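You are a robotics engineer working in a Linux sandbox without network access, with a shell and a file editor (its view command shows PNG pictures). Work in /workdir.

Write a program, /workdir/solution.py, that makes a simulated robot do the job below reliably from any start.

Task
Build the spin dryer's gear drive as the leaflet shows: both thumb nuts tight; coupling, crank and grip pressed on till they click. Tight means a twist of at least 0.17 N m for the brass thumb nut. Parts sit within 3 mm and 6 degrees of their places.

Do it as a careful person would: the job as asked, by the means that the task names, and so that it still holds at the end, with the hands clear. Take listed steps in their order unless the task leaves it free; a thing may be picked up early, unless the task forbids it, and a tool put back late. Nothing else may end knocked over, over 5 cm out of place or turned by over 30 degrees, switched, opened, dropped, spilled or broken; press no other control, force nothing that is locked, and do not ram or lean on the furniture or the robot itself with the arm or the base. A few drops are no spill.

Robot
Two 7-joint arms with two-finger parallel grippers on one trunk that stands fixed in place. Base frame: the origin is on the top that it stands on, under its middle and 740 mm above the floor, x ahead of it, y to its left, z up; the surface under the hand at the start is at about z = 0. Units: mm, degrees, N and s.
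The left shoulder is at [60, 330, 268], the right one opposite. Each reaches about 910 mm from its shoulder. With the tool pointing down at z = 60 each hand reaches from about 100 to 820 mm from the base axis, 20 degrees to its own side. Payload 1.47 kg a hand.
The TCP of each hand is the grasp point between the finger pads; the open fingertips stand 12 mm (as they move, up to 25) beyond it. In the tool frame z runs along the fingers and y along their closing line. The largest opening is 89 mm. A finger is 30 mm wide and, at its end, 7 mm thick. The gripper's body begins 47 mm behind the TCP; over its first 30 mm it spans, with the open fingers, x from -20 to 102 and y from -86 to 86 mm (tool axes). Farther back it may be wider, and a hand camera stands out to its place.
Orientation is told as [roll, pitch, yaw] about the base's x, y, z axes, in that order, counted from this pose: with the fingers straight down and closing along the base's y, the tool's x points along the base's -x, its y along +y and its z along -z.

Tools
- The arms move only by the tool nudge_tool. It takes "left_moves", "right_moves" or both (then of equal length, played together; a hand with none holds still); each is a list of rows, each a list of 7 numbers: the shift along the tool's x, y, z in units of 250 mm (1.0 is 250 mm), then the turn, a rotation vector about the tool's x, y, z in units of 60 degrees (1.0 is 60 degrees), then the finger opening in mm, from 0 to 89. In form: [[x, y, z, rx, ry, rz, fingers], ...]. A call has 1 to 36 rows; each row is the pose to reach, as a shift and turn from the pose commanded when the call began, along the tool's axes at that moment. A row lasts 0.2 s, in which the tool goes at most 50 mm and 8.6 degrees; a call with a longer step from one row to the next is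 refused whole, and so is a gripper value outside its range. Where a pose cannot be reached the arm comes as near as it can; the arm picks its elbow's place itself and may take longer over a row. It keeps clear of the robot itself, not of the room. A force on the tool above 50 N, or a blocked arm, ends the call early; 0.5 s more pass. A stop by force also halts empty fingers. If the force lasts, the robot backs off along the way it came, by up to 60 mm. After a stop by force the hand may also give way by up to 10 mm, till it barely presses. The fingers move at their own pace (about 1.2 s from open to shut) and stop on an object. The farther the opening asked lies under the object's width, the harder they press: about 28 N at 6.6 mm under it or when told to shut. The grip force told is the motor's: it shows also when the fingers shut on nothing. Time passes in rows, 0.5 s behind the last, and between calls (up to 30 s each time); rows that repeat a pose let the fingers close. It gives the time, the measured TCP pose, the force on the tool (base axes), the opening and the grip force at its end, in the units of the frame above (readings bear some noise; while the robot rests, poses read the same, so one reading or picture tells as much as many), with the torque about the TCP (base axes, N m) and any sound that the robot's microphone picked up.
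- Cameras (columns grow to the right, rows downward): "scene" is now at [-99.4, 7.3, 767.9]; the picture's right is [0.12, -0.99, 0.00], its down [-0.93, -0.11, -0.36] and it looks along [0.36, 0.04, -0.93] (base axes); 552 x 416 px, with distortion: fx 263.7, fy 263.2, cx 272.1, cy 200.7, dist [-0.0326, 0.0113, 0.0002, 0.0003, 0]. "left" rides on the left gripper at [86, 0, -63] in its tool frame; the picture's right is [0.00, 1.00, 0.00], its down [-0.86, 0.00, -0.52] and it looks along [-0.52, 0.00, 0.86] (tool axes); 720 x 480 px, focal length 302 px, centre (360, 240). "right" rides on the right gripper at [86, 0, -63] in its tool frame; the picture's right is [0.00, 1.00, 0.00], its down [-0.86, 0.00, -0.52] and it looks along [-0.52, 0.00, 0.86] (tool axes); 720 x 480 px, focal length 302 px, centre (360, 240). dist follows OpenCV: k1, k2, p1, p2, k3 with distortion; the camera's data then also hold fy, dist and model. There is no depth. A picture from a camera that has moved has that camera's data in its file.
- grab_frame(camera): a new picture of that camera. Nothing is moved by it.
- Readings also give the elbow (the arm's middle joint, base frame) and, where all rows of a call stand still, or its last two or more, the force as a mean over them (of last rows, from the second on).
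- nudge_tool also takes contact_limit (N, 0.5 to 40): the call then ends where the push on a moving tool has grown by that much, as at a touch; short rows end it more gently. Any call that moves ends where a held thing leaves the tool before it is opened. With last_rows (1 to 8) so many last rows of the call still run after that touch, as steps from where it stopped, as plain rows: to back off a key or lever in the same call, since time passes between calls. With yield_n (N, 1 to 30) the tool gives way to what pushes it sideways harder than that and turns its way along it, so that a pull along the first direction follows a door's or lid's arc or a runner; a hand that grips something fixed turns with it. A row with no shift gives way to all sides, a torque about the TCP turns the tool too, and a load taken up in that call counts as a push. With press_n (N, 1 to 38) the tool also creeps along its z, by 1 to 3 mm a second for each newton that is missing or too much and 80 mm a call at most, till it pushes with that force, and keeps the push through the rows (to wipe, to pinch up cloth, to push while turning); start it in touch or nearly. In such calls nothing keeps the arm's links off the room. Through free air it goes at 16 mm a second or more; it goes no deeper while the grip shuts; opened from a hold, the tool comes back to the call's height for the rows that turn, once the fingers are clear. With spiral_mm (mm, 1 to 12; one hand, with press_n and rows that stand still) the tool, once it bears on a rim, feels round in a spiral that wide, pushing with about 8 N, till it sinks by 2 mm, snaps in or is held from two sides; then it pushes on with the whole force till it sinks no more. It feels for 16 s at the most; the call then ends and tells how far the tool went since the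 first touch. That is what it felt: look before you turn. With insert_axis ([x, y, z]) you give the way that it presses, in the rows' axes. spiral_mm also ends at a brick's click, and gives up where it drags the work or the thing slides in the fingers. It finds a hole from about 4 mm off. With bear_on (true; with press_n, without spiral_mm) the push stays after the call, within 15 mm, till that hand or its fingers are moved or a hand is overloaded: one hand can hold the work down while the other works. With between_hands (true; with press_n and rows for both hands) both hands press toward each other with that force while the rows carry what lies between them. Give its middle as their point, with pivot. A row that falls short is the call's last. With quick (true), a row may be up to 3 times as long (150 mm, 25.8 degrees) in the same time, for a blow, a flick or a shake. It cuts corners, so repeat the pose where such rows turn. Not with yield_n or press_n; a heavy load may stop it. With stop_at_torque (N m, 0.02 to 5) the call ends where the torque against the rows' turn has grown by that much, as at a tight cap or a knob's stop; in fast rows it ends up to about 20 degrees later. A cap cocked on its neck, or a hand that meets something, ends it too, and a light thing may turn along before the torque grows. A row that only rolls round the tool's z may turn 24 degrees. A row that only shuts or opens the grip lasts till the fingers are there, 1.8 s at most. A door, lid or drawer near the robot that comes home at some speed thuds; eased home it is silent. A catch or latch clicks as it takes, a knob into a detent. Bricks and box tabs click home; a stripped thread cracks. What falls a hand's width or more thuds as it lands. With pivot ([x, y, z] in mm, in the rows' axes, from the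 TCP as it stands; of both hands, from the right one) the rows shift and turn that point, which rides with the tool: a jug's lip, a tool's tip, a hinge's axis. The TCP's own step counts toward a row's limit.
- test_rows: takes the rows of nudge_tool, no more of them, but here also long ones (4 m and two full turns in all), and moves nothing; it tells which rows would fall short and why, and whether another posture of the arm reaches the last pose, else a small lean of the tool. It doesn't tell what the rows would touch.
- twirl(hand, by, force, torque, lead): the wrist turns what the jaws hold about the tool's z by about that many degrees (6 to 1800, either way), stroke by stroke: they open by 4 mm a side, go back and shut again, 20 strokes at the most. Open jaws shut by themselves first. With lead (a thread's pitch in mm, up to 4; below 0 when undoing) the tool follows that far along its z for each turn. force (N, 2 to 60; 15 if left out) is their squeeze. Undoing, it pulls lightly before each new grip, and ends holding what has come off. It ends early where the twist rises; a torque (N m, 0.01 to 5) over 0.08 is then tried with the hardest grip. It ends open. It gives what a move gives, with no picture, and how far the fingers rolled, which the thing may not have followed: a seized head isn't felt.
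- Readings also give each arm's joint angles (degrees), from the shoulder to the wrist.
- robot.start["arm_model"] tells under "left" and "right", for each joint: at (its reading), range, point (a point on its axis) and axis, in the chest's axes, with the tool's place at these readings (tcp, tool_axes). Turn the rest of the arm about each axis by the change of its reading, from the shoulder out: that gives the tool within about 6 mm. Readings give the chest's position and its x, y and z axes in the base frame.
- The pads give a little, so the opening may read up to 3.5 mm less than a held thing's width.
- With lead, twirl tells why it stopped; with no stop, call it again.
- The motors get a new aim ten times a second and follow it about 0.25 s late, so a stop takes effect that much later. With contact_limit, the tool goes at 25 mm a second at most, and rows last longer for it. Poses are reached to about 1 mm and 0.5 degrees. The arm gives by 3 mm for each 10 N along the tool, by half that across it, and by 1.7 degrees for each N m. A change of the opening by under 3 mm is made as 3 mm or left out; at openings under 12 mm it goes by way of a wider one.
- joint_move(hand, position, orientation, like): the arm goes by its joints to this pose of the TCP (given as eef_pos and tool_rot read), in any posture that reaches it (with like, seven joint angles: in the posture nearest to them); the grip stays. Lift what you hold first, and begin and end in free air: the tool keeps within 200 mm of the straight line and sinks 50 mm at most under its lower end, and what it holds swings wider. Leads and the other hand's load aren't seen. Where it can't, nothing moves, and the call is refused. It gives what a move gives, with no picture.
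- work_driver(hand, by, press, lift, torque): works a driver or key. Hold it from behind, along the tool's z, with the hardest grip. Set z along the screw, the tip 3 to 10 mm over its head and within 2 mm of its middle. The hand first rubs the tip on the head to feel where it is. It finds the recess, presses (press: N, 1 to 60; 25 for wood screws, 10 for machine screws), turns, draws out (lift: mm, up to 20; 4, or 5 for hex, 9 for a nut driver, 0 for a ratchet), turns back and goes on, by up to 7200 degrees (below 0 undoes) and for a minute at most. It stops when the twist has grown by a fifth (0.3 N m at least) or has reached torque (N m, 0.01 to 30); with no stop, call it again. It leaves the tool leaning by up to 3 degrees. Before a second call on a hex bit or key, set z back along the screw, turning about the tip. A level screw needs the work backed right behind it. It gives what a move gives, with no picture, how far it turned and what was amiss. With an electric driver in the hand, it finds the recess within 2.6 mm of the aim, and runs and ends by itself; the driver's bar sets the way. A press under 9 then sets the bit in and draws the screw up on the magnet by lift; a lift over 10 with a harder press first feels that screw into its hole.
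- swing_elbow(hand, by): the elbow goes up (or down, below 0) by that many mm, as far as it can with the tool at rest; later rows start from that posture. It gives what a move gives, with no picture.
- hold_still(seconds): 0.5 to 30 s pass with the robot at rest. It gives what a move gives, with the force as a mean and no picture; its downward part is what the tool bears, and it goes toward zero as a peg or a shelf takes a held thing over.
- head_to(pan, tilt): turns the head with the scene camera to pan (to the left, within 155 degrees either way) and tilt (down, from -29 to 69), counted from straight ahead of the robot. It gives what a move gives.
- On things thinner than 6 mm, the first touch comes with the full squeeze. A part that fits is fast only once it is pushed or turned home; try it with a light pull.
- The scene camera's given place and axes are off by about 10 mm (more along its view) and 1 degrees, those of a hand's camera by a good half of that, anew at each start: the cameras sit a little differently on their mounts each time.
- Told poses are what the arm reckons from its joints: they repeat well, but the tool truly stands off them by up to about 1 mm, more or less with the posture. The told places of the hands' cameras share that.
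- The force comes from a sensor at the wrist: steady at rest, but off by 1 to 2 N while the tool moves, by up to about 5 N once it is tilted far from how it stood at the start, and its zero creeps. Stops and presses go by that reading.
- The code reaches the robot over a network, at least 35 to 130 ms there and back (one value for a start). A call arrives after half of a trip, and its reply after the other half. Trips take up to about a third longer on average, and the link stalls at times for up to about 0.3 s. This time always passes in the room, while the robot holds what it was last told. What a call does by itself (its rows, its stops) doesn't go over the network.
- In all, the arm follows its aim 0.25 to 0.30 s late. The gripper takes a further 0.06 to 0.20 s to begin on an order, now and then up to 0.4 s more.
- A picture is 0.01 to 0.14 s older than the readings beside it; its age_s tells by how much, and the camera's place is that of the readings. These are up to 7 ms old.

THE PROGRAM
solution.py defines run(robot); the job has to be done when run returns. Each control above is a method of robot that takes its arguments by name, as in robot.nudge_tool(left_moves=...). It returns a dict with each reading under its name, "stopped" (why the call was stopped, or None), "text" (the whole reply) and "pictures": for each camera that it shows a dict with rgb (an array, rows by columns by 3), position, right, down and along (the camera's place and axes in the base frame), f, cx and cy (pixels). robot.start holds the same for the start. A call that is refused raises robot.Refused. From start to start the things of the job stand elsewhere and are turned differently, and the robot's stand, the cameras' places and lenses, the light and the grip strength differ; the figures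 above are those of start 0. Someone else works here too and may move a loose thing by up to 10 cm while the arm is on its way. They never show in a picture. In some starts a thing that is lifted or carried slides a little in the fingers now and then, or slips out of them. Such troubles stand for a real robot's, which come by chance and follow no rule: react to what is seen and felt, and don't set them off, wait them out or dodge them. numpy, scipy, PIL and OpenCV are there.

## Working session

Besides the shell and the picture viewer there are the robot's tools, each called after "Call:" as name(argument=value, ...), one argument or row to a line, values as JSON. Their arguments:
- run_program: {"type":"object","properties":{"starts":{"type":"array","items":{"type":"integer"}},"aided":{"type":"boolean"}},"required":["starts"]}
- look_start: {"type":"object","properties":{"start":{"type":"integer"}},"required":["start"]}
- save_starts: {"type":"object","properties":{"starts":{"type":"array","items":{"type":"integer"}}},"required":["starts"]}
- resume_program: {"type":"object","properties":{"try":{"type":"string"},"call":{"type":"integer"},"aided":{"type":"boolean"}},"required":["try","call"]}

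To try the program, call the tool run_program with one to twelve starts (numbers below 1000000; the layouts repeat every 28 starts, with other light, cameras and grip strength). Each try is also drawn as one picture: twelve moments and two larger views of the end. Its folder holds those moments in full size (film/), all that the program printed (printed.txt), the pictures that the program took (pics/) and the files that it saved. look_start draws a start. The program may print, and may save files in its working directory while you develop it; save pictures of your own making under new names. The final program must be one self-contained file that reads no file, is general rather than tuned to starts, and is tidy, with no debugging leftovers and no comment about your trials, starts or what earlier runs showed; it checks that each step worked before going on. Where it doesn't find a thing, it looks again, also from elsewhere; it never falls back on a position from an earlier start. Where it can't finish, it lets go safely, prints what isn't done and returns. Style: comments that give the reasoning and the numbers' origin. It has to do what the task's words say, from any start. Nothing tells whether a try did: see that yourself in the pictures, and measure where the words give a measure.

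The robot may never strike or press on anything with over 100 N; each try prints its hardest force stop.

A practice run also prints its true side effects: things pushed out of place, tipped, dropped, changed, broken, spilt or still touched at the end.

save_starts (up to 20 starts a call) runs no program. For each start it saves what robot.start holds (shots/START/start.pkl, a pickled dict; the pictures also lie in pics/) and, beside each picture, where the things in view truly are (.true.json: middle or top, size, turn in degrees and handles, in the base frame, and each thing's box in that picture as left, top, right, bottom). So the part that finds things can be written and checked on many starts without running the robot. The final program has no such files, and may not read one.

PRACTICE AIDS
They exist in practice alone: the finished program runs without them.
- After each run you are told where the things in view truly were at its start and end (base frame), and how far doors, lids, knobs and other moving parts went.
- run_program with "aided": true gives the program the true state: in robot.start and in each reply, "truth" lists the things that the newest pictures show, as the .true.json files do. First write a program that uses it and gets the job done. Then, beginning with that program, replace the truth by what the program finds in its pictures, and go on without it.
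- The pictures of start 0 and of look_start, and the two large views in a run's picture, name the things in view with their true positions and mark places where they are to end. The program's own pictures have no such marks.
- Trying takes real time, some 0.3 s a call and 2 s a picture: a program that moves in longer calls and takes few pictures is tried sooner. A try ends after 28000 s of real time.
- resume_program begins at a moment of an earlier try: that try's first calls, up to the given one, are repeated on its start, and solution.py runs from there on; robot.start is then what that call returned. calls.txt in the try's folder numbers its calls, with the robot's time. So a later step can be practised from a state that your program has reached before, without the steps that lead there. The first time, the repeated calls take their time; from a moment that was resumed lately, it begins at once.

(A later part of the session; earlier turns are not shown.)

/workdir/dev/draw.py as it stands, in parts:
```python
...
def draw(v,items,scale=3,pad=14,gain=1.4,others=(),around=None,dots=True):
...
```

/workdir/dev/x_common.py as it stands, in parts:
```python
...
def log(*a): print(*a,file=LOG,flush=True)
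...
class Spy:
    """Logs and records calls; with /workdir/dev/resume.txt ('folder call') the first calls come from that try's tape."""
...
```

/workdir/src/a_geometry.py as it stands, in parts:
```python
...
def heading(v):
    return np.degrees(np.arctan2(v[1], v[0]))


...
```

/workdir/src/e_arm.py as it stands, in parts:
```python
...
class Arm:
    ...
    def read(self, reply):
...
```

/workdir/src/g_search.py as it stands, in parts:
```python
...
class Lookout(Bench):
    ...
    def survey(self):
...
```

```bash
cd /workdir && cat src/f_bench.py src/g_search.py; cat dev/x_common.py dev/build.sh
```

```text
# ---------------------------------------------------------------------------------------------
# The bench: what stands where, and safe ways for the arms between it
# ---------------------------------------------------------------------------------------------

class Trouble(Exception):
    """A step did not work."""


class Part:
    def __init__(self, key):
        self.key, self.kind, self.body = key, KINDS[key], KINDS[key].body
        self.pose = None  # None while it is in a hand or not found
        self.last_place = None  # where it was last known to be
        self.fallen = False  # whether it may have come to rest in an unusual way
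        self.placed = False  # whether it is on its pin
        self.done = False

    def lose(self, place):
        self.pose, self.last_place, self.placed = None, np.array(place), False


def above(T, by):
    """Backed off from a tool pose, half way between straight up and back along the fingers."""
    way = np.array([0, 0, 1]) - T[:3, 2]
    return shift(*by * way / norm(way)) @ T


class Bench:
    ROOMY = 25.0  # mm of air that make a way through the room safe; more earns nothing
    RISE = 80.0  # from this far above, the hand comes down to its work in a straight line

    def __init__(self, robot):
        self.robot = robot
        self.arms = {side: Arm(robot, side) for side in SHOULDER}
        self.room = Room()
        self.base = Part("base")
        self.parts = [Part(key) for key in ORDER]
        self.rest = []  # (body, pose) of the bridge's rest, once seen
        self.shunned = []  # (side, tool pose) that proved hard to get to

    def other(self, arm):
        return self.arms["left" if arm.side == "right" else "right"]

    def things(self, but=()):
        return [(p.body, p.pose) for p in [self.base] + self.parts if p.pose is not None and p not in but] + self.rest

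    def hand(self, arm):
        """The balls of a hand as it is now, with its load."""
        balls = hand_balls(max(arm.opening, 12))
        if arm.load:
            part, held = arm.load
            corners = carry(held, np.vstack([v[::max(1, len(v) // 12)] for v in part.body.lumps]))
            balls = np.vstack([balls, np.c_[corners, np.full(len(corners), 2.0)]])
        return balls

    def air(self, side, Q, hand, but=(), close=False):
        """The air round each ball in each posture; the other arm's column counts, not its links.

        In close work things are known to a millimetre, so air round the fingers counts fourfold.
        """
        middles, radii = arm_balls(side, Q, hand)

        def gaps(things, middles=middles, radii=radii):
            flat = middles.reshape(-1, 3)
            least = np.min([body.distance(carry(inv(T), flat)) for body, T in things], axis=0)
            return least.reshape(middles.shape[:2]) - radii

        air = middles[..., 2] - radii
        if close:
            air = np.where(radii > 15, 2 * air, np.inf)  # the holds keep the fingertips off the top
        if self.things(but):
            air = np.minimum(air, gaps(self.things(but)) * (np.where(radii > 15, 2, 4) if close else 1))
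        air = np.minimum(air, self.room.distance(middles) - radii)
        air[:, UPPER_ARM] = np.inf  # it stays above all but the leaflet, and far from that
        air = np.minimum(air, self.room.inside(self.room.walls, middles) - radii)
        air = np.minimum(air, gaps([thing for thing in STAND if thing[0] is not COLUMNS[side]]))
        own = norm(middles[:, WRIST, None] - middles[:, None, UPPER_ARM], axis=-1) - radii[UPPER_ARM]
        air[:, WRIST] = np.min([air[:, WRIST], own.min(2) - radii[WRIST],
                                gaps([(COLUMNS[side], np.eye(4))], middles[:, WRIST], radii[WRIST])], axis=0)
        return air

    def between(self, side, Q, hand, Q_other, hand_other):
        """The air between each posture of one arm and the nearest of the other arm's postures."""
        a, ra = arm_balls(side, Q, hand)
        b, rb = arm_balls("left" if side == "right" else "right", Q_other, hand_other)
        least = np.full(len(a), np.inf)
        for middles in b:
            least = np.minimum(least, (norm(a[:, :, None] - middles, axis=-1) - ra[:, None] - rb).min((1, 2)))
        return least

    def rate(self, side, goals, opening, but=()):
        """The worth of working at each tool pose: about the air there and on the way down, in mm."""
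        Q, reached = postures(side, [above(T, up * self.RISE) for T in goals for up in (0, 0.25, 1)])
        air = np.full(len(Q), -999.0)
        if reached.any():
            air[reached] = self.air(side, Q[reached], hand_balls(opening), but, close=True).min(1)
        air = np.minimum(air.reshape(-1, 3).min(1), self.ROOMY)
        # Prefer joints far from their ends, an arm that isn't stretched and a wrist that is bent.
        ends = np.minimum(Q - LOWEST, HIGHEST - Q)[:, [3, 5, 6]] - [0, 0, 10]
        slack = np.c_[ends, Q[:, 3] - 55, np.abs(Q[:, 5]) - 20].min(1).reshape(-1, 3).min(1)
        worth = np.where(air > 0, air * np.interp(slack, [-20, 0, 20], [0.1, 0.4, 1]) + slack / 100 + 0.3, air)
        for shunned_side, U in self.shunned:
            worth -= [30 * (side == shunned_side and norm(T[:3, 3] - U[:3, 3]) < 30
                            and norm(turn_of(inv(U) @ T)) < 25) for T in goals]
        return worth

    @staticmethod
    def sweep(corners):
        """Postures every 3 degrees (10 of the wrist's roll) along a way by the joints."""
        return np.vstack([np.linspace(a, b, int(np.abs((b - a) / [3, 3, 3, 3, 5, 5, 10]).max()) + 2)
                          for a, b in zip(corners, corners[1:])])

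    def routes(self, arm, goal):
        """Ways to goal as lists of postures: direct, over the top, or drawn in while swinging round."""
        def raised(T, z):
            return shift(z=max(z - T[2, 3], 0)) @ T

        def at_reach(T, reach, z):
            out = T[:2, 3] - SHOULDER[arm.side][:2]
            at = SHOULDER[arm.side][:2] + out * reach / norm(out)
            return shift(*at, z) @ turn(z=heading(-T[:2, 0])) @ TOOL_DOWN

        start = arm.pose
        vias = [[]] + [[raised(start, z), raised(goal, z)] for z in (150, 200)]
        for z in (200, 280, 360):
            for reach in (450, 350, 250):
                a, b = at_reach(start, reach, z), at_reach(goal, reach, z)
                vias += [[a], [b], [a, b], [raised(start, z), a, b, raised(goal, z)]]
            vias.append([raised(start, z), raised(goal, z)])
        Q, reached = postures(arm.side, [T for via in vias for T in via + [goal]])
        for end, via in zip(np.cumsum([len(via) + 1 for via in vias]), vias):
            if reached[end - len(via) - 1:end].all():
                yield [arm.joints] + list(Q[end - len(via) - 1:end])

    def best_route(self, arm, goal, mind_other):
        hand, other = self.hand(arm), self.other(arm)
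        best, most = None, -np.inf
        for route in self.routes(arm, goal):
            Q = self.sweep(route)
            air = self.air(arm.side, Q, hand)
            # Its two ends may be tight; away from them each ball is to get clear.
            middles = arm_balls(arm.side, Q, hand)[0]
            due = np.minimum(*(air[k] - 2 + 0.15 * norm(middles - middles[k], axis=2) for k in (0, -1)))
            spare = (air - np.minimum(due, self.ROOMY)).min()
            if mind_other:
                air = self.between(arm.side, Q, hand, other.joints, self.hand(other))
                spare = min(spare, air.min() - min(self.ROOMY, air[0] - 2))
            if spare > most:
                best, most = route, spare
            if spare > -3:
                break
        if best is None or most < -20:
            raise Trouble(f"the {arm.side} arm finds no free way")
        return best

    def make_room(self, arm, Q):
        """Move the other arm out of the way of these postures of arm."""
        idle, Q = self.other(arm), np.vstack([arm.joints, Q])
        hands = self.hand(idle), self.hand(arm)
        now = self.between(idle.side, idle.joints, hands[0], Q, hands[1])[0]
        if now > 40:
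            return
        spots = [shift(*SHOULDER[idle.side][:2]) @ turn(z=a) @ shift(reach, 0, z) @ turn(z=180) @ TOOL_DOWN
                 for a in range(-165, 166, 15) for reach, z in ((230, 350), (330, 350), (330, 200))]
        P, reached = postures(idle.side, spots)
        apart = self.between(idle.side, P, hands[0], Q[::2], hands[1])
        worth = (4 * np.minimum(apart, 50) + 0.3 * np.minimum(apart, 200) - 0.1 * np.abs(P[:, 0] - idle.joints[0])
                 + 8 * np.minimum(self.air(idle.side, P, hands[0]).min(1), self.ROOMY))
        for k in [k for k in np.argsort(-worth) if reached[k] and apart[k] > max(now + 5, 10)][:8]:
            try:
                route = self.best_route(idle, spots[k], mind_other=True)
            except Trouble:
                continue
            return self.follow(idle, route)
        if now < 10:
            raise Trouble(f"the {idle.side} arm can't make room")

    def follow(self, arm, route):
        for goal in route[1:]:
            start = arm.joints
            if np.abs(goal - start).max() < 0.5:
                continue
            # joint_move takes only legs that keep near their straight line.
            legs = int(np.abs((goal - start) / [55, 40, 90, 60, 90, 70, 400]).max()) + 1
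            for q in np.linspace(start, goal, legs + 1)[1:]:
                try:
                    arm.joint_move(q)
                except self.robot.Refused:
                    arm.trace(q)
                if arm.stopped or arm.off(frames(arm.side, q)[2][0]):
                    raise Trouble(f"the {arm.side} arm did not get there: {arm.stopped}")

    def travel(self, arm, goal, up=0.0):
        """Go through free air to up above goal, with room made for going on down."""
        try:
            route = self.best_route(arm, above(goal, up), mind_other=False)
            self.make_room(arm, np.vstack([self.sweep(route), postures(arm.side, goal)[0]]))
            self.follow(arm, route)
        except Trouble:
            if not (arm.load and arm.stopped):  # a lost load says nothing against the pose
                self.shunned.append((arm.side, goal))
            raise

# ---------------------------------------------------------------------------------------------
# Looking round
# ---------------------------------------------------------------------------------------------

class Lookout(Bench):
    SURE = 0.27  # the least score of a sighting that counts

    def __init__(self, robot):
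        super().__init__(robot)
        balls = [arm_balls(side, arm.joints, self.hand(arm)) for side, arm in self.arms.items()]
        self.first_balls = np.vstack([b[0][0] for b in balls]), np.concatenate([b[1] for b in balls])
        self.mirages = []  # (key, place) of sightings that a close look did not bear out

    def robot_mask(self, view, arm=None):
        """The pixels that the robot takes up in a picture of that arm's camera, or the scene's."""
        mask = np.uint8(view.cover(view.hiding + STAND))
        for one in self.arms.values():
            middles, radii = arm_balls(one.side, one.joints, self.hand(one))
            depths = (middles[0] - view.eye) @ view.pose[:3, 2]
            for pixel, r, depth in list(zip(view.project(middles[0]), radii, depths))[:WRIST.start if one is arm else None]:
                if depth > 1.2 * r and np.abs(pixel).max() < 3000:
                    cv2.circle(mask, tuple(map(int, pixel)), int(1.1 * r * view.f[0] / depth), 1, -1)
        return mask > 0

    def study(self, arm, picture=None):
        """A hand camera's picture, with the top and the tints worked out."""
        view = arm.look(picture)
        view.blind = self.robot_mask(view, arm)
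        self.room.find_top(view, view.blind)
        view.tints = tints(view)
        return view

    def scan_scene(self, picture=None):
        picture = picture or self.robot.grab_frame(camera="scene")["pictures"]["scene"]
        view = View(picture, told_pose(picture))
        self.room.find_top(view, self.robot_mask(view))
        self.room.learn(view)
        self.chart()

    def chart(self):
        self.room.chart(self.things() + STAND, self.first_balls)

    def spot(self, view, parts, near=None):
        """(score, key, pose) of what a picture shows of these parts, apart from the other things."""
        others = self.things(but=parts)
        if any(p.key == "bridge" for p in parts):
            others = [thing for thing in others if thing[0] is not REST]

        def where(point):
            return (self.room.inside(self.room.edges, point) > 10 and norm(point - view.eye) < 680
                    and (near is None or norm((point - near)[:2]) < 130))

        return [(score, key, T) for key, odds in {p.key: 0.9 if p.fallen else 0.75 for p in parts}.items()
                for score, T in sightings(view, key, view.blind, where, odds)
                if score > self.SURE and not overlaps(KINDS[key].body, T, others)]

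    def assign(self, seen, parts):
        """Give each of these parts the best sighting that no better one explains."""
        taken, left = [], list(parts)
        for score, key, T in sorted(seen, key=lambda one: -one[0]):
            body = KINDS[key].body
            if overlaps(body, T, taken):
                continue
            taken.append((body, T))
            alike = [p for p in left if p.key == key]
            if alike:
                part = min(alike, key=lambda p: 0 if p.last_place is None else norm(p.last_place - T[:3, 3]))
                part.pose = T
                left.remove(part)
                if key == "bridge" and T[2, 3] > 10:
                    self.rest = [(REST, shift(z=-T[2, 3]) @ T)]
        return left

    def viewpoints(self, cells):
        """Tool poses high over the bench, and how well each would show each cell."""
        points = []
        for side, arm in self.arms.items():
            poses = [shift(*SHOULDER[side][:2]) @ turn(z=a) @ shift(reach, 0, z) @ turn(z=yaw) @ TOOL_DOWN
                     for a in range(-180, 180, 20) for reach in (280, 400, 520, 640) for z in (240, 330)
                     for yaw in range(0, 360, 60)]
            poses = [T for T in poses if self.room.inside(self.room.edges, T[:3, 3]) > 30]
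            for T, q, reached in zip(poses, *postures(side, poses)):
                if reached:
                    x, y, depth = carry(inv(T @ arm.camera), cells).T
                    # The picture spans 1.19 by 0.79 to each side; the fingers fill its lower middle.
                    shown = (abs(x) < 1.05 * depth) & (y > -0.68 * depth) & (y < np.where(abs(x) > 0.75 * depth, 0.6, 0.08) * depth)
                    points.append((arm, T, q, shown * np.clip((640 - norm([x, y, depth], axis=0)) / 200, 0, 1)))
        return points

    def search(self, views=()):
        """Look from one place after another till all missing parts are found."""
        held = [arm.load[0] for arm in self.arms.values() if arm.load]
        missing = [p for p in [self.base] + self.parts if p.pose is None and p not in held]
        cells = self.room.cells[::8, ::8].reshape(-1, 3)
        cells = cells[self.room.inside(self.room.edges, cells) > -100] + [0, 0, 10]
        points, unseen, seen, views = self.viewpoints(cells), np.ones(len(cells)), [], list(views)
        for _ in range(16):
            for part in missing:
                part.pose = None
            for view in views:
                seen += [(score * (0.5 if any(key == k and norm(T[:3, 3] - at) < 15 for k, at in self.mirages) else 1), key, T)
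                         for score, key, T in self.spot(view, missing)]
                self.room.learn(view)
            left = self.assign([one for one in seen if one[0] > self.SURE], missing)
            self.chart()
            if not left:
                return
            # A moved or fallen part is near its last place; at first the parts lie round the middle.
            likely = sum(1 / (1 + (norm(cells - self.room.middle, axis=1) / 450) ** 4) if p.last_place is None
                         else 1 / (1 + (norm((cells - p.last_place)[:, :2], axis=1) / 130) ** 3) for p in left)
            likely *= unseen * (self.room.inside(self.room.edges, cells) > 0)
            arm, shown = self.go_to_look(points, cells, likely)
            unseen *= 1 - 0.9 * shown
            views = [self.study(arm)]
        raise Trouble("not found: " + ", ".join(p.kind.name for p in left))

    def go_to_look(self, points, cells, likely):
        """Take a free hand to the viewpoint that shows the most of the likely cells."""
        choices = []
        for arm, T, q, shown in sorted(points, key=lambda point: -point[3] @ likely):
            if not arm.load and self.air(arm.side, q, self.hand(arm)).min() > 20:
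                eye = (T @ arm.camera)[:3, 3]
                shown = shown * ~np.any([body.hides(eye, cells, 15) for body, _ in STAND], axis=0)
                choices.append((shown @ likely / (1 + np.abs(q - arm.joints)[:6].max() / 300), arm, T, shown))
                if len(choices) == 80:
                    break
        for _, arm, T, shown in sorted(choices, key=lambda choice: -choice[0]):
            try:
                self.travel(arm, T)
                return arm, shown
            except Trouble:
                continue
        raise Trouble("no hand can get anywhere to look")

    def survey(self):
        self.scan_scene(self.robot.start["pictures"]["scene"])
        views = [self.study(arm, self.robot.start["pictures"][side]) for side, arm in self.arms.items()]
        for view in views:
            self.room.learn(view)
        self.chart()
        for arm in self.arms.values():
            arm.set_fingers(50)  # narrower fingers hide less, and need less room
        self.search(views)
        self.scan_scene()
        self.look_at_base()

    def look_at_base(self):
        """Measure the base from close by; only its pins tell its two ends apart."""
        poses = [shift(*self.base.pose[:2, 3], 150) @ turn(z=yaw) @ shift(x=20) @ TOOL_DOWN
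                 for yaw in heading(self.base.pose[:, 0]) + np.array([60, 90, 120, 240, 270, 300])]
        choices = [(worth, side, T) for side, arm in self.arms.items()
                   for worth, T in zip(self.rate(side, poses, arm.opening), poses)]
        for _, side, T in sorted(choices, key=lambda choice: -choice[0])[:6]:
            try:
                self.travel(self.arms[side], T)
            except Trouble:
                continue
            view, others = self.arms[side].look(), self.things([self.base])
            U = view.fit(BASE, self.base.pose, [5, 5, 0, 0, 0, 3], others=others, reach=15)
            ends = [view.fit(BASE, U @ turn(z=a), [1, 1, 0, 0, 0, 1], others=others) for a in (0, 180)]
            pins = [view.match(PINS, U, others) for U in ends]
            if max(pins) > min(pins) + 0.1:
                self.base.pose = ends[np.argmax(pins)]
                return
        raise Trouble("the base can't be made out")


def overlaps(body, T, things):
    """Whether a body stands where one of these things is."""
    middles = carry(T, [v.mean(0) for v in body.lumps])
    return any(other.distance(carry(inv(U), middles)).min() < 3
               or body.distance(carry(inv(T) @ U, [v.mean(0) for v in other.lumps])).min() < 3 for other, U in things)

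# ---- development only
import pickle,time,os
np.set_printoptions(precision=2,suppress=True,linewidth=170)
NAMES={'red pinion':'pinion','white double gear':'white','black spacer':'spacer','yellow crank gear':'yellow','silver bridge plate':'bridge','brass thumb nut':'nut','green coupling':'coupling','grey crank':'crank','black crank grip':'grip'}
LOG=open('log.txt','w')
def log(*a): print(*a,file=LOG,flush=True)
def _pack(r):
    r=dict(r); r['pictures']={k:{**p,'rgb':cv2.imencode('.png',p['rgb'],[cv2.IMWRITE_PNG_COMPRESSION,1])[1]} for k,p in (r.get('pictures') or {}).items()}; return r
def _unpack(r):
    if isinstance(r,str): return r
    r=dict(r); r['pictures']={k:{**p,'rgb':cv2.imdecode(p['rgb'],1)} for k,p in r['pictures'].items()}; return r
def tape(folder):
    out=[]
    with open(folder+'/tape.pkl','rb') as f:
        while True:
            try: out.append(pickle.load(f))
            except EOFError: return out
class Spy:
    """Logs and records calls; with /workdir/dev/resume.txt ('folder call') the first calls come from that try's tape."""
    def __init__(s,r,old=None):
        s.r=r; s.Refused=r.Refused; s.n=0; s.old=old or []; s.out=open('tape.pkl','wb')
        if old is None and 'arm_model' not in r.start or old is None and r.start['time_s']>0:
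            folder,n=open('/workdir/dev/resume.txt').read().split(); s.old=tape('/workdir/runs/'+folder)[:int(n)+1]
        s.start=_unpack(s.old[0][1]) if s.old else r.start
        s.truth=s.start.get('truth'); pickle.dump(('start',_pack(s.start)),s.out)
    def __getattr__(s,name):
        def call(**kw):
            s.n+=1; f1=lambda v:' '.join('%g'%x for x in np.round(np.ravel(v),1)+0.)
            short=' '.join(f'{k[0]}{len(v)}[{f1(np.array(v[-1])*[250,250,250,60,60,60,1])}]' if k.endswith('_moves') else f'{k}={f1(v) if isinstance(v,list) else v}' for k,v in kw.items() if k not in('like','position','orientation'))
            if s.n<len(s.old):
                if s.old[s.n][0]!=name: log('TAPE MISMATCH',s.n,name,s.old[s.n][0]); raise SystemExit('tape mismatch')
                r=_unpack(s.old[s.n][1])
            else:
                try: r=getattr(s.r,name)(**kw)
                except s.Refused as x: r=str(x)
            pickle.dump((name,r if isinstance(r,str) else _pack(r)),s.out); s.out.flush()
            if isinstance(r,str): log('#%d'%s.n,name,short,kw.get('position'),kw.get('orientation'),'REFUSED',r); raise s.Refused(r)
            if r.get('truth'): s.truth=r['truth']
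            h=kw.get('hand') or ('left' if 'left_moves' in kw else 'right')
            if 'time_s' in r:
                extra=[l for l in r['text'].split('\n') if not l.startswith(('time_s','left_','right_','chest','head pan','left joints allow','right joints allow')) and l!=r['stopped']]
                st=(r['stopped'] or '').replace('the force on the tool changed by as much as was asked','touch').split('; the commanded pose')[0].replace('stopped in ','')
                log('#%d'%s.n,name[:5],short,'| t%.0f'%r['time_s'],f1(r[h+'_eef_pos']),'/',f1(r[h+'_tool_rot']),'F',f1(r[h+'_force']),'Tz',r[h+'_wrist_torque'][2],'w',r[h+'_grip_width'],r[h+'_grip_force'],('q '+f1(np.round(r[h+'_joint angles']))) if name=='joint_move' else '','STOP '+st if st else '',' | '.join(extra)[:500])
            else: log('#%d'%s.n,name[:5],short,r['text'][:300] if name!='grab_frame' else '')
            return r
        return call
#!/bin/bash
# usage: build.sh [dev files...]
cd /workdir; cat src/[a-y]_*.py "$@" > solution.py; python -c "import ast;ast.parse(open('/workdir/solution.py').read())"
```

```bash
cd /workdir && cat dev/x1.py; cat dev/dv.py dev/draw.py dev/t4.py dev/truth.py; python dev/truth.py | head -40
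```

```text
exec(open('/workdir/dev/draw.py').read())
GRASP={'pinion':(12.6,14),'white':(12.4,21.5),'spacer':(18,3),'yellow':(13.8,30),'bridge':(32,-3),'nut':(24.8,3),'coupling':(21.7,3),'crank':(24,3),'grip':(21.6,15)}
def pinch(point,yaw,pitch,width,aside=0):
    return shift(*point)@shift(z=4)@turn(z=yaw)@turn(y=pitch)@TOOL_DOWN@shift(aside-12*np.clip(-pitch/20,-1,1),0,4-fingertip(width))
N=[0]
def save(v,items,name,others=()):
    N[0]+=1; tile([draw(v,items,4,20,others=others),draw(v,items,4,20,others=others,dots=False)],f'{N[0]:02d}_{name}.png')
    pickle.dump(dict(rgb=v.rgb,pose=v.pose,tool=v.tool,items=[T for _,T in items]),open(f'{N[0]:02d}_{name}.pkl','wb'))
def show(T): return f'{T[:3,3]} yaw {heading(T[:,0]):.1f} tilt {np.degrees(np.arccos(min(1,T[2,2]))):.1f}'
def truth(b,kind):
    for t in b.robot.truth:
        if NAMES.get(t['name'])==kind: log('   TRUTH',kind,t['centre'],t['yaw'],t['tilt'],t['foot_top_z'])
def pick(b,part,side=None,yaws=range(0,360,15),aside=0):
    w,low=GRASP[part.kind]; best=(-1e9,)
    G=lambda a:pinch(part.pose[:3,3]+[0,0,low],a,0,w,aside)
    for s in ([side] if side else SHOULDER):
        r=b.rate(s,[G(a) for a in yaws],hand_balls(w+16),[part]); k=r.argmax()
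        if r[k]>best[0]: best=(r[k],s,yaws[k])
    log('PICK',part.kind,best); arm=b.arms[best[1]]; a=best[2]
    arm.set_fingers(w+16)
    b.travel(arm,shift(z=80)@G(a),[G(a)])
    for up in (80,0):
        if up==0: arm.line(G(a),mm=15,contact_limit=10)
        v=arm.look(); T=fit([v],part.body,part.pose,[2,2,0,0,0,3],others=b.things([part])); log('  seen',show(T),v.match(part.body,T)); part.pose=T; truth(b,part.kind); save(v,[(part.body,T)],part.kind)
    arm.line(G(a),mm=1)
    arm.set_fingers(0)
    v=arm.look(); T=fit([v],part.body,part.pose,[1,1,0,0,0,3],others=b.things([part])); log('  shut',show(T),v.match(part.body,T),'held',(inv(v.tool)@T)[:3,3]); save(v,[(part.body,T)],part.kind+'_shut')
    arm.load=(part,inv(v.tool)@T); part.pose=None
    arm.line(shift(z=100)@arm.pose)
    return arm
def sight(b,arm,name):
    part,held=arm.load; v=arm.look(); T0=v.tool@held
    T=fit([v],part.body,T0,[1,0.2,1,0,1,1],frame=framed(v.tool,T0)); log('  held',(inv(v.tool)@T)[:3,3],turn_of(inv(T0)@T),v.match(part.body,T)); truth(b,part.kind)
    others=[(p.body,p.pose) for p in b.parts if p.mounted]+[(part.body,T)]
    B=fit([v],BASE,b.base,[2,2,.7,.2,.2,.5],others=others); log('  base',show(B),v.match(BASE,B,others))
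    save(v,[(part.body,T),(BASE,B)],name,others[:-1]); v.B=B; v.T=T
    return v
def mount(b,arm,x,z,entry,spins,force=4):
    part,held=arm.load
    goals=[b.base@shift(x,0,z)@turn(z=s)@inv(held) for s in spins]
    r=b.rate(arm.side,goals,hand_balls(GRASP[part.kind][0]+8)); k=r.argmax(); log('MOUNT',part.kind,spins[k],r.round())
    b.travel(arm,shift(z=max(entry+25,80)-z)@goals[k],[goals[k]])
    arm.line(shift(z=entry+12-z)@goals[k],mm=10)
    v=sight(b,arm,part.kind+'_hover')
    g=shift(*carry(v.B,[x,0,z])[:2],z)@turn(z=heading(v.B[:,0])+spins[k])@inv(held)
    arm.line(shift(z=entry+2-z)@g,mm=2)
    log('  aim',g[:3,3],'at',arm.pose[:3,3])
    arm.line(shift(z=-3)@g,mm=2,contact_limit=force)
    log('  above seat',arm.pose[2,3]-g[2,3],'side',(arm.pose-g)[:2,3])
    if arm.pose[2,3]-g[2,3]>1.5:
        arm.play([arm.pose]*3,press_n=8,spiral_mm=2)
        log('  above seat',arm.pose[2,3]-g[2,3],'side',(arm.pose-g)[:2,3])
    return g
def release(b,arm):
    part,held=arm.load; part.pose=arm.pose@held; part.mounted=True; arm.load=None
    arm.set_fingers(GRASP[part.kind][0]+8); arm.line(shift(z=70)@arm.pose,mm=15)
    v=arm.look(); T=fit([v],part.body,part.pose,[1,1,1,0,0,3],others=b.things([part])); log('  after',show(inv(b.base)@T),v.match(part.body,T)); save(v,[(part.body,T)],part.kind+'_after',b.things([part])); truth(b,part.kind); part.pose=T
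def mesh(b,own,n,x,other,m,phase=0,phase_o=0):
    # spins (base frame) for which the gear meshes
    to=0 if PIN_X[other.kind]>x else 180
    so=heading((inv(b.base)@other.pose)[:,0]); u=(so-(to+180))*m/360+phase_o
    return [to+(k+0.5-u-phase)*360/n for k in range(n)]
def run(robot):
    robot=Spy(robot); b=setup(robot,(291.3,-60.2,-76.6)); P=b.P
    for a in b.arms.values(): log('cal',a.calibrate(),a.camera[:3,3])
    arm=pick(b,P['pinion']); mount(b,arm,PIN_X['pinion'],12,PIN_TOP['pinion'],list(range(0,360,15))); release(b,arm)
    arm=pick(b,P['white']); mount(b,arm,PIN_X['white'],12,PIN_TOP['white'],mesh(b,P['white'],32,PIN_X['white'],P['pinion'],12)); release(b,arm)
    arm=pick(b,P['spacer'],aside=7); mount(b,arm,PIN_X['yellow'],10,PIN_TOP['yellow'],list(range(0,360,15))); release(b,arm)
    arm=pick(b,P['yellow']); mount(b,arm,PIN_X['yellow'],23,PIN_TOP['yellow'],mesh(b,P['yellow'],36,PIN_X['yellow'],P['white'],12,0.5)); release(b,arm)
    p=P['bridge']; y=heading(p.pose[:,0]); arm=pick(b,p,yaws=[y,y+180]); mount(b,arm,0,PILLAR_TOP,85,[0]); release(b,arm)
    for p,x in((P['nut'],-88),(P['nut2'],88)):
        arm=pick(b,p); g=mount(b,arm,x,STUD_TOP-2,STUD_TOP,list(range(0,360,15)))
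        v=arm.look(); truth(b,'nut')
        arm.read(robot.twirl(hand=arm.side,by=360,lead=1.0,torque=0.05)); v=arm.look(); truth(b,'nut'); save(v,[(p.body,arm.pose@arm.load[1])],'nut')
        arm.asked=36; arm.line(shift(z=57+2+25-arm.pose[2,3])@arm.pose,mm=3)
        for k in range(4):
            arm.read(robot.twirl(hand=arm.side,by=720,lead=1.0,torque=0.05)); v=arm.look(); truth(b,'nut')
            if 'twist' in arm.text or arm.stopped: break
        arm.line(arm.pose@turn(z=-60)); arm.set_fingers(0)
        for k in range(12):
            arm.play([arm.pose@turn(z=min(k,5)*3.) for k in range(1,9)]); v=arm.look(); truth(b,'nut')
        for tq in (0.2,0.3,0.45,0.7,1.0):
            arm.read(robot.twirl(hand=arm.side,by=360,lead=1.0,torque=tq)); v=arm.look(); truth(b,'nut')
        break
    p.pose=b.base@shift(-88,0,52); p.mounted=True; arm.load=None; arm.asked=37; arm.line(shift(z=80)@arm.pose)
    P['yellow'].pose[2,3]=21; P['pinion'].pose[2,3]=12; P['spacer'].pose=shift(163,87,0)
    b.base=shift(291.6,-60.5)@turn(z=-76.6); P['bridge'].pose=b.base@shift(0,0,44.8); P['yellow'].pose=b.base@shift(PIN_X['yellow'],0,21)@turn(z=25+76.6); P['pinion'].pose=b.base@shift(PIN_X['pinion'],0,12)
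    def press(arm,g):
        for n in (15,25,35):
            arm.play([arm.pose]*10,press_n=n); log('  pressed',n,arm.pose[2,3]-g[2,3]); v=arm.look(); truth(b,arm.load[0].kind)
            if 'click' in arm.text: break
    arm=pick(b,P['coupling']); g=mount(b,arm,PIN_X['pinion'],59,68,list(range(0,360,15))); press(arm,g); release(b,arm)
    def upend(part,at,w,spot,extra):
        d=heading(part.pose[:,2]); pt=carry(part.pose,at); pt[2]=1.5; best=(-1e9,)
        for side in SHOULDER:
            G=pinch(pt,d,57,w); r0=b.rate(side,[G],hand_balls(w+16),[part])[0]; held=inv(G)@part.pose
            goals=[shift(*spot,0)@turn(z=a)@inv(held) for a in range(0,360,20)]
            r=b.rate(side,goals,hand_balls(w+16),[part]); log(side,r0,r.round())
            if min(r0,r.max())>best[0]: best=(min(r0,r.max()),side,r.argmax()*20)
        arm=b.arms[best[1]]; arm.set_fingers(w+16)
        G=lambda:pinch([*carry(part.pose,at)[:2],1.5],heading(part.pose[:,2]),57,w)
        b.travel(arm,shift(z=80)@G(),[G()])
        for up in (80,0):
            if up==0: arm.line(G(),mm=15,contact_limit=10)
            v=arm.look(); T=fit([v],part.body,part.pose,[2,2,0,0,0,3],others=b.things([part])); log('  seen',show(T),v.match(part.body,T)); part.pose=T; truth(b,part.kind); save(v,[(part.body,T)],part.kind)
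        arm.line(G(),mm=1); arm.set_fingers(0)
        v=arm.look(); T=fit([v],part.body,part.pose,[1,1,0,0,0,3]); save(v,[(part.body,T)],part.kind+'_shut'); truth(b,part.kind)
        held=inv(v.tool)@T; arm.load=(part,held); part.pose=None; arm.line(shift(z=100)@arm.pose)
        T=shift(*spot,0)@turn(z=best[2]); g=T@inv(held)
        b.travel(arm,shift(z=80)@g,[g]); arm.line(shift(z=8)@g); v=arm.look(); save(v,[(part.body,v.tool@held)],part.kind+'_over'); truth(b,part.kind)
        arm.line(shift(z=-3)@g,mm=2,contact_limit=3); log('  above table',arm.pose[2,3]-g[2,3]); arm.load=None; arm.set_fingers(w+16); arm.line(shift(z=70)@arm.pose,mm=15)
        v=arm.look(); part.pose=fit([v],part.body,T,[2,2,0,0,0,3]); save(v,[(part.body,part.pose)],part.kind+'_set'); truth(b,part.kind)
    c=P['crank']; upend(c,[61,0,26],7.9,(330,220),0)
    y=heading(c.pose[:,0]); arm=pick(b,c,yaws=[y,y+180])
    hexa=heading((inv(b.base)@P['yellow'].pose)[:,0]); s0=180+wrap(hexa-180,60)
    g=mount(b,arm,PIN_X['yellow'],73,83,[s0]); press(arm,g); release(b,arm)
    upend(P['grip'],[0,0,20],21.6,(330,220),0)
    arm=pick(b,P['grip']); pin=carry(inv(b.base)@c.pose,[61,0,0]); log(pin)
    b.base=b.base@shift(0,pin[1],0); g=mount(b,arm,pin[0],pin[2]+12.5,pin[2]+37.5,list(range(0,360,15))); press(arm,g); release(b,arm)
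# offline helpers: loads the source modules into one namespace
import glob,pickle,time,sys,os,json
from PIL import Image
for _f in sorted(glob.glob('/workdir/src/[a-y]_*.py')): exec(compile(open(_f).read(),_f,'exec'))
exec(open('/workdir/dev/draw.py').read())
np.set_printoptions(precision=2,suppress=True,linewidth=170)
def toolpose(last,h):
    T=shift(*last[h+'_eef_pos']);T[:3,:3]=Rotation.from_euler('xyz',last[h+'_tool_rot'],degrees=True).as_matrix();return T@TOOL_DOWN
from PIL import Image
def draw(v,items,scale=3,pad=14,gain=1.4,others=(),around=None,dots=True):
    P=[v.project(v.contour(b,T,others,step=1.5)[0]) for b,T in items]; P=np.vstack(P+[np.zeros((0,2))])
    Q=P if around is None else v.project(np.atleast_2d(around))
    if not len(Q): Q=np.array([[0,0],v.size])
    lo=np.clip(Q.min(0)-pad,0,v.size-10).astype(int);hi=np.clip(Q.max(0)+pad,lo+10,v.size).astype(int)
    im=cv2.resize(v.rgb[lo[1]:hi[1],lo[0]:hi[0]],None,fx=scale,fy=scale,interpolation=cv2.INTER_CUBIC)
    im=(255*(im/255.)**(1/gain)).astype(np.uint8)
    if dots:
      for p in ((P-lo+.5)*scale-.5).round().astype(int):
        if 0<=p[0]<im.shape[1] and 0<=p[1]<im.shape[0]: im[p[1],p[0]]=(255,0,255)
    return im
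def tile(ims,out,W=1600):
    rows=[[]];x=0
    for im in ims:
        if x+im.shape[1]>W and rows[-1]: rows.append([]);x=0
        rows[-1].append(im);x+=im.shape[1]
    W=max(sum(i.shape[1] for i in r) for r in rows)
    H=sum(max(i.shape[0] for i in r) for r in rows);o=np.zeros((H,W,3),np.uint8);y=0
    for r in rows:
        x=0
        for im in r: o[y:y+im.shape[0],x:x+im.shape[1]]=im;x+=im.shape[1]
        y+=max(i.shape[0] for i in r)
    Image.fromarray(o).save(out)
exec(open('/workdir/dev/dv.py').read())
def load(f):
    d=pickle.load(open(f,'rb')); v=View(dict(rgb=d['rgb'],f=302.2,cx=360,cy=240),d['pose']); v.tool=d['tool']; v.items=d['items']; return v
if __name__=='__main__':
  r='runs/015_start6/'; ims=[]
  for f in('31_tip','32_tip','33_tip'):
    v=load(r+f+'.pkl'); ims.append(draw(v,[],8,30,around=[301,-99,63],dots=False))
  v=load(r+'37_under.pkl'); ims.append(draw(v,[],8,36,gain=1.8,around=v.items[0][:3,3],dots=False))
  v=load(r+'35_coupling.pkl'); ims.append(draw(v,[],8,36,gain=1.8,around=v.items[0][:3,3]+[0,0,8],dots=False))
  tile(ims,'dev/v.png',1500)
import json,glob
def truth(s):
    T=[]
    for c in('scene','left','right'):
        for t in json.load(open(f'/workdir/shots/{s}/pics/000_{c}.true.json'))['things']:
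            if not any(u['name']==t['name'] and u['centre']==t['centre'] for u in T): T.append(t)
    return T
SH={'red pinion':'pin','white double gear':'whi','black spacer':'spa','yellow crank gear':'yel','silver bridge plate':'bri','brass thumb nut':'nut','green coupling':'cou','grey crank':'cra','black crank grip':'gri','gear drive leaflet':'LEAF'}
if __name__=='__main__':
    for s in range(28):
        print(s,' '.join(f"{SH[t['name']]}({t['centre'][0]:.0f},{t['centre'][1]:.0f}"+(f",{t['yaw']:.0f})" if SH[t['name']] in('bri','cra','gri','LEAF') else ')') for t in sorted(truth(s),key=lambda t:list(SH).index(t['name']) if t['name'] in SH else 99) if t['name'] in SH))
0 pin(354,391) whi(301,190) spa(138,193) yel(235,384) bri(215,-46,-96) nut(138,134) nut(102,18) cou(327,48) cra(37,119,80) gri(281,-231,-77) LEAF(499,139,-85)
1 pin(210,21) whi(392,-36) spa(493,-64) yel(209,-224) bri(458,-390,-115) nut(223,-70) nut(402,-582) cou(308,-539) cra(223,-392,142) gri(245,-672,-25) LEAF(646,-358,-86)
2 whi(398,-92) spa(399,-8) yel(235,43) bri(289,-434,-93) nut(360,-279) nut(332,-189) cou(211,-325) cra(96,-83,-78) gri(170,-147,3) LEAF(576,-123,-96)
3 pin(104,-87) whi(179,375) spa(170,32) yel(173,263) bri(310,-170,-73) nut(347,98) nut(245,-263) cou(116,6) cra(187,-111,-50) gri(314,-323,-93) LEAF(550,77,-76)
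4 pin(446,369) whi(231,366) spa(290,500) yel(400,487) bri(463,-4,-60) nut(238,120) nut(214,-64) cou(389,166) cra(206,218,7) gri(87,-112,-95) LEAF(640,313,-87)
5 pin(438,-415) whi(300,-89) spa(146,-248) yel(150,-18) bri(354,-552,-95) nut(440,-124) nut(259,-549) cou(257,-440) cra(277,-191,1) gri(389,-366,173)
6 pin(395,-112) whi(28,-88) spa(77,112) yel(274,232) bri(352,-272,-98) nut(236,-315) nut(489,-273) cou(206,-76) cra(386,-3,-166) gri(142,-230,-10) LEAF(561,28,-71)
7 pin(453,-376) whi(187,-297) spa(256,-160) yel(332,-124) bri(352,-523,-81) nut(440,-297) nut(227,-487) cou(387,-653) cra(217,-414,173) gri(128,-476,50)
8 pin(315,-53) whi(163,-172) spa(259,-133) yel(209,-9) bri(425,-512,-79) nut(438,-217) nut(220,-275) cou(504,-490) cra(209,-444,45) gri(259,-337,123) LEAF(645,-299,-84)
9 pin(262,-372) whi(154,-92) spa(399,-270) yel(321,-51) bri(345,-508,-83) nut(218,-322) nut(251,-552) cou(370,-656) cra(188,-406,-138) gri(398,-346,108) LEAF(599,-296,-74)
10 pin(210,269) whi(345,128) spa(218,-164) yel(202,201) bri(252,-290,-96) nut(391,-108) nut(138,116) cou(164,-370) cra(59,-114,-26) gri(152,60,-115) LEAF(545,-105,-104)
11 pin(382,-377) whi(175,-173) spa(273,-127) yel(334,-28) bri(316,-519,-87) nut(384,-218) nut(190,-393) cou(205,-546) cra(30,-546,47) gri(417,-299,-118) LEAF(590,-194,-95)
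12 pin(225,-163) whi(337,-106) spa(408,-216) yel(212,-26) bri(356,-493,-88) nut(421,-267) cou(388,-351) cra(206,-544,-48) gri(152,-190,122) LEAF(585,-284,-99)
13 pin(250,-37) whi(161,-28) spa(202,-117) yel(187,-208) bri(339,-507,-112) nut(32,-461) nut(212,-461) cou(207,-298) cra(472,-517,-177) gri(142,-394,-167) LEAF(586,-150,-83)
14 pin(367,-220) whi(232,-25) spa(332,-389) yel(367,-65) bri(397,-538,-100) nut(155,-505) nut(419,-275) cou(173,-254) cra(243,-496,31) gri(184,-598,-99) LEAF(589,-147,-89)
15 pin(60,-65) whi(155,-41) spa(185,128) yel(237,48) bri(308,-445,-94) nut(333,-267) nut(222,-345) cou(151,-133) cra(37,-147,-117) gri(335,-165,-149) LEAF(513,-247,-99)
16 pin(73,73) whi(194,154) spa(87,209) yel(312,4) bri(446,-253,-28) nut(297,-369) nut(361,-311) cou(384,-71) cra(219,-221,-129) gri(224,-322,45) LEAF(497,56,-46)
17 pin(357,-116) whi(177,-151) spa(212,-335) yel(273,-136) bri(330,-507,-64) nut(390,-350) nut(202,-567) cou(165,-335) cra(295,-689,-88) gri(107,-524,-3)
18 pin(444,-92) whi(411,-214) spa(393,-125) yel(243,-25) bri(333,-438,-115) nut(119,-155) nut(325,-164) cou(189,-448) cra(142,-234,90) gri(194,-348,-176) LEAF(576,-244,-97)
19 pin(236,-111) whi(40,128) spa(108,-135) yel(89,36) bri(355,-153,-40) nut(497,-208) nut(345,98) cou(270,-216) cra(74,-215,114) gri(439,-73,122) LEAF(483,182,-65)
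20 pin(381,110) whi(175,162) spa(165,84) yel(114,1) bri(221,-305,-96) nut(58,-239) nut(67,126) cou(346,39) cra(145,-203,-3) gri(-58,-84,-31) LEAF(514,-47,-94)
21 pin(76,-76) whi(416,-217) spa(472,-304) yel(203,-372) bri(378,-537,-103) nut(317,-155) nut(284,-699) cou(212,-624) cra(271,-521,85) gri(509,-538,-72) LEAF(621,-244,-87)
22 pin(111,-60) whi(-44,177) spa(264,-152) yel(124,128) bri(394,-169,-76) nut(297,98) nut(321,-360) cou(227,-229) cra(178,-164,7) gri(350,-1,-121) LEAF(544,90,-38)
23 pin(141,178) whi(327,355) spa(369,127) yel(528,215) bri(262,-210,-76) nut(360,64) nut(211,-50) cou(149,101) cra(103,27,-76) gri(183,-141,-113) LEAF(538,-73,-98)
24 pin(118,183) whi(113,71) spa(335,-170) yel(271,129) bri(255,-354,-129) nut(349,69) nut(368,-60) cou(320,-125) cra(48,-197,-95) gri(123,0,-176) LEAF(519,-137,-104)
25 pin(136,165) whi(221,316) spa(147,17) yel(394,305) bri(290,-165,-94) nut(324,57) nut(211,233) cou(381,-236) cra(195,-318,98) gri(207,-103,116) LEAF(547,146,-93)
26 pin(103,-165) whi(329,-14) spa(541,-255) yel(225,-171) bri(330,-443,-78) nut(460,-371) nut(454,-439) cou(531,-510) gri(253,-361,120) LEAF(671,-143,-83)
27 pin(209,-347) whi(559,-95) spa(354,-95) yel(396,-393) bri(334,-648,-101) nut(187,-602) nut(368,-196) cou(353,-501) cra(272,-505,119) gri(94,-734,-81) LEAF(588,-391,-94)
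```

View /workdir/start0/pics/000_scene.png

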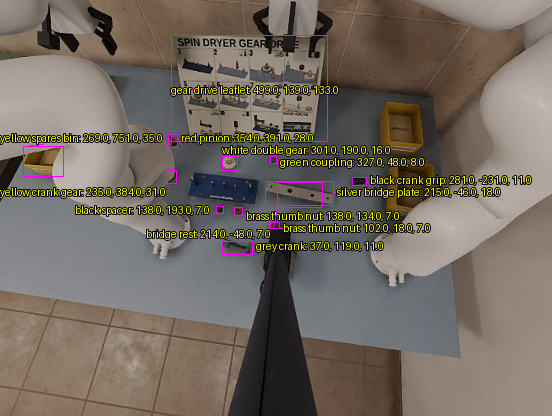

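```bash
cd /workdir && cat > dev/x3.py <<'EOF'

import traceback
exec(open('/workdir/dev/draw.py').read())
def show(T): return 'None' if T is None else f'{T[:3,3]} yaw {heading(T[:,0]):.1f} tilt {np.degrees(np.arccos(min(1,T[2,2]))):.1f}'
def run(robot):
    robot=Spy(robot); b=Lookout(robot); t=time.process_time()
    try: b.survey()
    except Exception: log(traceback.format_exc()); print(traceback.format_exc()[-600:])
    for p in [b.base]+b.parts: log(p.key,show(p.pose))
    print('cpu',time.process_time()-t,'calls',robot.n,'trust',[a.trust for a in b.arms.values()])
EOF
dev/build.sh dev/x_common.py dev/x3.py; cat dev/resume.txt
```

```text
014_start6 174
```

Call:
run_program(
  starts=[0,1],
)

```text
start 0: the program ran to its end; ended at 66 s after 28 calls; force stops 0; side effects: none; picture: runs/017_start0/film.png
truly, at the start (base frame, mm): red pinion middle [354.0, 391.0, 28.0], turned 146.0 degrees; white double gear middle [301.0, 190.0, 16.0], turned 124.0 degrees; black spacer middle [138.0, 193.0, 7.0], turned 121.0 degrees; yellow crank gear middle [235.0, 384.0, 31.0], turned 52.0 degrees; silver bridge plate middle [215.0, -46.0, 18.0], turned -96.0 degrees; brass thumb nut middle [138.0, 134.0, 7.0], turned -155.0 degrees; brass thumb nut middle [102.0, 18.0, 7.0], turned 108.0 degrees; green coupling middle [327.0, 48.0, 8.0], turned -68.0 degrees; grey crank middle [37.0, 119.0, 11.0], turned 80.0 degrees; black crank grip middle [281.0, -231.0, 11.0], turned -77.0 degrees; gear drive leaflet middle [499.0, 139.0, 133.0], turned -85.0 degrees; yellow spares bin middle [489.0, 737.0, 35.0], turned -93.0 degrees; bridge rest middle [214.0, -48.0, 7.0], turned -96.0 degrees; yellow spares bin middle [269.0, 751.0, 35.0],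 turned -88.0 degrees
truly, at the end (base frame, mm): red pinion middle [354.0, 391.0, 28.0], turned 146.0 degrees; white double gear middle [301.0, 190.0, 16.0], turned 124.0 degrees; black spacer middle [138.0, 193.0, 7.0], turned 121.0 degrees; yellow crank gear middle [235.0, 384.0, 31.0], turned 52.0 degrees; silver bridge plate middle [215.0, -46.0, 18.0], turned -96.0 degrees; brass thumb nut middle [138.0, 134.0, 7.0], turned -155.0 degrees; brass thumb nut middle [102.0, 18.0, 7.0], turned 108.0 degrees; green coupling middle [327.0, 48.0, 8.0], turned -68.0 degrees; grey crank middle [37.0, 119.0, 11.0], turned 80.0 degrees; black crank grip middle [281.0, -231.0, 11.0], turned -77.0 degrees; gear drive leaflet middle [499.0, 139.0, 133.0], turned -85.0 degrees; bridge rest middle [214.0, -48.0, 7.0], turned -96.0 degrees
cpu 19.932085929 calls 28 trust [0.9645899633601929, 0.9266431550870985]

start 1: the program ran to its end; ended at 31 s after 14 calls; force stops 0; side effects: none; picture: runs/017_start1/film.png
truly, at the start (base frame, mm): red pinion middle [210.0, 21.0, 28.0], turned 56.0 degrees; white double gear middle [392.0, -36.0, 16.0], turned -170.0 degrees; black spacer middle [493.0, -64.0, 7.0], turned -14.0 degrees; yellow crank gear middle [209.0, -224.0, 31.0], turned -54.0 degrees; silver bridge plate middle [458.0, -390.0, 18.0], turned -115.0 degrees; brass thumb nut middle [223.0, -70.0, 7.0], turned -159.0 degrees; brass thumb nut middle [402.0, -582.0, 7.0], turned -51.0 degrees; green coupling middle [308.0, -539.0, 8.0], turned 175.0 degrees; grey crank middle [223.0, -392.0, 11.0], turned 142.0 degrees; black crank grip middle [245.0, -672.0, 11.0], turned -25.0 degrees; yellow spares bin middle [366.0, 294.0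, 35.0], turned -84.0 degrees; yellow spares bin middle [586.0, 296.0, 35.0], turned -89.0 degrees; gear drive leaflet middle [646.0, -358.0, 133.0], turned -86.0 degrees
truly, at the end (base frame, mm): red pinion middle [210.0, 21.0, 28.0], turned 56.0 degrees; white double gear middle [392.0, -36.0, 16.0], turned -170.0 degrees; black spacer middle [493.0, -64.0, 7.0], turned -14.0 degrees; yellow crank gear middle [209.0, -224.0, 31.0], turned -54.0 degrees; silver bridge plate middle [458.0, -390.0, 18.0], turned -115.0 degrees; brass thumb nut middle [223.0, -70.0, 7.0], turned -159.0 degrees; brass thumb nut middle [402.0, -582.0, 7.0], turned -51.0 degrees; green coupling middle [308.0, -539.0, 8.0], turned 175.0 degrees; grey crank middle [223.0, -392.0, 11.0], turned 142.0 degrees; black crank grip middle [245.0, -672.0, 11.0], turned -25.0 degrees; yellow spares bin middle [366.0, 294.0, 35.0], turned -84.0 degrees; bridge rest middle [457.0, -393.0, 7.0], turned -115.0 degrees; yellow spares bin middle [586.0, 296.0, 35.0], turned -89.0 degrees; gear drive leaflet middle [646.0, -358.0, 133.0], turned -86.0 degrees
cpu 8.115888674999999 calls 14 trust [0.9397536037471985, 0.9159482385504907]
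```

```bash
cd /workdir && cut -c1-170 runs/017_start0/log.txt; tail -11 runs/017_start1/log.txt
```

```text
#1 nudge l1[0 0 0 0 0 0 50] | t2 407.4 495 324.2 / -0.1 0 0.1 F 0 0.1 0 Tz 0.0 w 50.0 0.0   
#2 nudge r1[0 0 0 0 0 0 50] | t3 462.1 24.8 315.7 / 0 0 0 F 0 -0.1 0 Tz 0.0 w 50.0 0.1   
#3 joint hand=right | t10 380.4 224.2 329.8 / 0.1 -0.1 -179.9 F 0 -0.1 0.1 Tz -0.02 w 50.0 0.0 q 61 43 -3 38 2 99 59  
#4 grab_ camera=right 
#5 joint hand=left | t17 259 445.1 349.8 / 0.3 0.1 -149.9 F 0.1 0.2 -0.2 Tz 0.0 w 50.0 0.0 q -30 -48 0 136 0 93 0  
#6 joint hand=right | t19 247.7 176.9 365.7 / -0.3 -0.5 -170.5 F 0.2 -0.3 0.4 Tz 0.0 w 50.0 0.0 q 68 14 1 77 0 89 60  
#7 joint hand=right | t20 129.2 63.4 329.4 / -0.3 0.2 -160.1 F 0 0 0.5 Tz 0.0 w 50.0 0.1 q 80 -16 0 117 0 79 60  
#8 grab_ camera=right 
#9 joint hand=left | t26 274.9 509.9 329.9 / 0.1 0.2 99.9 F 0.2 -0.2 0.2 Tz -0.01 w 50.0 0.1 q -38 -39 -1 134 -1 85 -119  
#10 grab_ camera=left 
#11 joint hand=right | t31 458 3.8 329.8 / 0 0.1 -19.9 F 0.1 0 -0.1 Tz -0.01 w 50.0 0.1 q 42 8 -2 90 0 82 -120  
#12 grab_ camera=right 
#13 joint hand=left | t34 108.2 606 329.6 / 0.1 0.1 140 F 0.2 0.3 0.1 Tz -0.01 w 50.0 0.0 q -76 -39 -3 134 -2 85 -118  
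#14 grab_ camera=left 
#15 joint hand=right | t40 129.9 63.8 330.3 / -0.1 0.1 140 F 0.1 -0.1 0.2 Tz 0.0 w 50.0 0.0 q 75 -16 4 116 1 79 119  
#16 grab_ camera=right 
#17 joint hand=left | t45 316.8 634.4 355.2 / 0 -0.5 169.9 F 0.2 0.1 -0.2 Tz -0.01 w 50.0 0.0 q -47 -15 -2 112 -1 84 -59  
#18 joint hand=left | t47 548.7 507.4 330.3 / -0.1 0.1 -160.4 F 0.2 0.2 0 Tz -0.01 w 50.0 0.0 q -21 8 1 90 0 81 0  
#19 grab_ camera=left 
#20 joint hand=right | t51 -9.7 63.7 329.9 / 0 0.2 -139.7 F 0.1 -0.3 0.2 Tz -0.02 w 50.0 0.1 q 96 -16 4 116 1 79 59  
#21 grab_ camera=right 
#22 grab_ camera=scene 
#23 joint hand=left | t56 230 760.1 297.6 / -0.3 0.2 -112 F 0.1 0 0.1 Tz 0.0 w 50.0 0.0 q -67 -3 -2 109 0 74 0  
#24 joint hand=left | t59 -118 687.3 254.5 / -0.2 0 -63.5 F 0.3 0.3 0.2 Tz 0.0 w 50.0 0.1 q -116 -14 0 128 0 67 0  
#25 joint hand=left | t60 -258 415 200.1 / 0 0 -15 F 0.3 0.2 0.2 Tz 0.0 w 50.0 0.2 q -161 -26 -4 146 -2 59 2  
#26 joint hand=right | t65 199.4 97.6 199.4 / -0.2 -0.1 -1.1 F 0 0.2 -0.3 Tz -0.01 w 50.0 0.1 q 83 -2 -11 124 -1 58 -106  
#27 joint hand=right | t66 229.3 189.7 149.8 / 0 -0.2 -1.1 F 0.1 -0.4 0.2 Tz 0.0 w 50.0 0.0 q 70 19 2 106 -1 55 -106  
#28 grab_ camera=right 
base [208.32 191.83   0.  ] yaw -91.0 tilt 0.0
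pinion [353.37 390.51   0.  ] yaw -3.1 tilt 0.0
white [301.57 188.42   0.  ] yaw 5.8 tilt 0.0
spacer [138.69 193.06  -0.  ] yaw 0.2 tilt 0.0
yellow [235.64 381.53  -0.  ] yaw 2.2 tilt 0.0
bridge [215.14 -45.76  14.  ] yaw -96.0 tilt 0.0
nut [102.44  18.46   0.  ] yaw 0.3 tilt 0.0
nut [140.5  134.67   0.  ] yaw 0.1 tilt 0.0
coupling [328.24  47.4    0.  ] yaw 1.0 tilt 0.0
crank [ 23.56 151.35  12.  ] yaw -100.1 tilt 90.0
grip [ 274.79 -212.92   10.8 ] yaw 12.8 tilt 90.0
base [ 345.85 -267.83    0.  ] yaw -87.3 tilt 0.0
pinion [210.33  19.69   0.  ] yaw -1.4 tilt 0.0
white [390.83 -35.51   0.  ] yaw 4.8 tilt 0.0
spacer [491.75 -63.75  -0.  ] yaw -0.0 tilt 0.0
yellow [ 209.64 -225.18    0.  ] yaw -4.1 tilt 0.0
bridge [ 457.97 -388.86   14.  ] yaw -114.9 tilt 0.0
nut [223.66 -72.1    0.  ] yaw 0.1 tilt 0.0
nut [ 401.5  -579.15    0.  ] yaw 0.2 tilt 0.0
coupling [ 305.52 -539.47   -0.  ] yaw -0.0 tilt 0.0
crank [ 189.34 -390.02   12.  ] yaw -37.5 tilt 90.0
grip [ 257.77 -679.21   10.8 ] yaw -116.3 tilt 90.0
```

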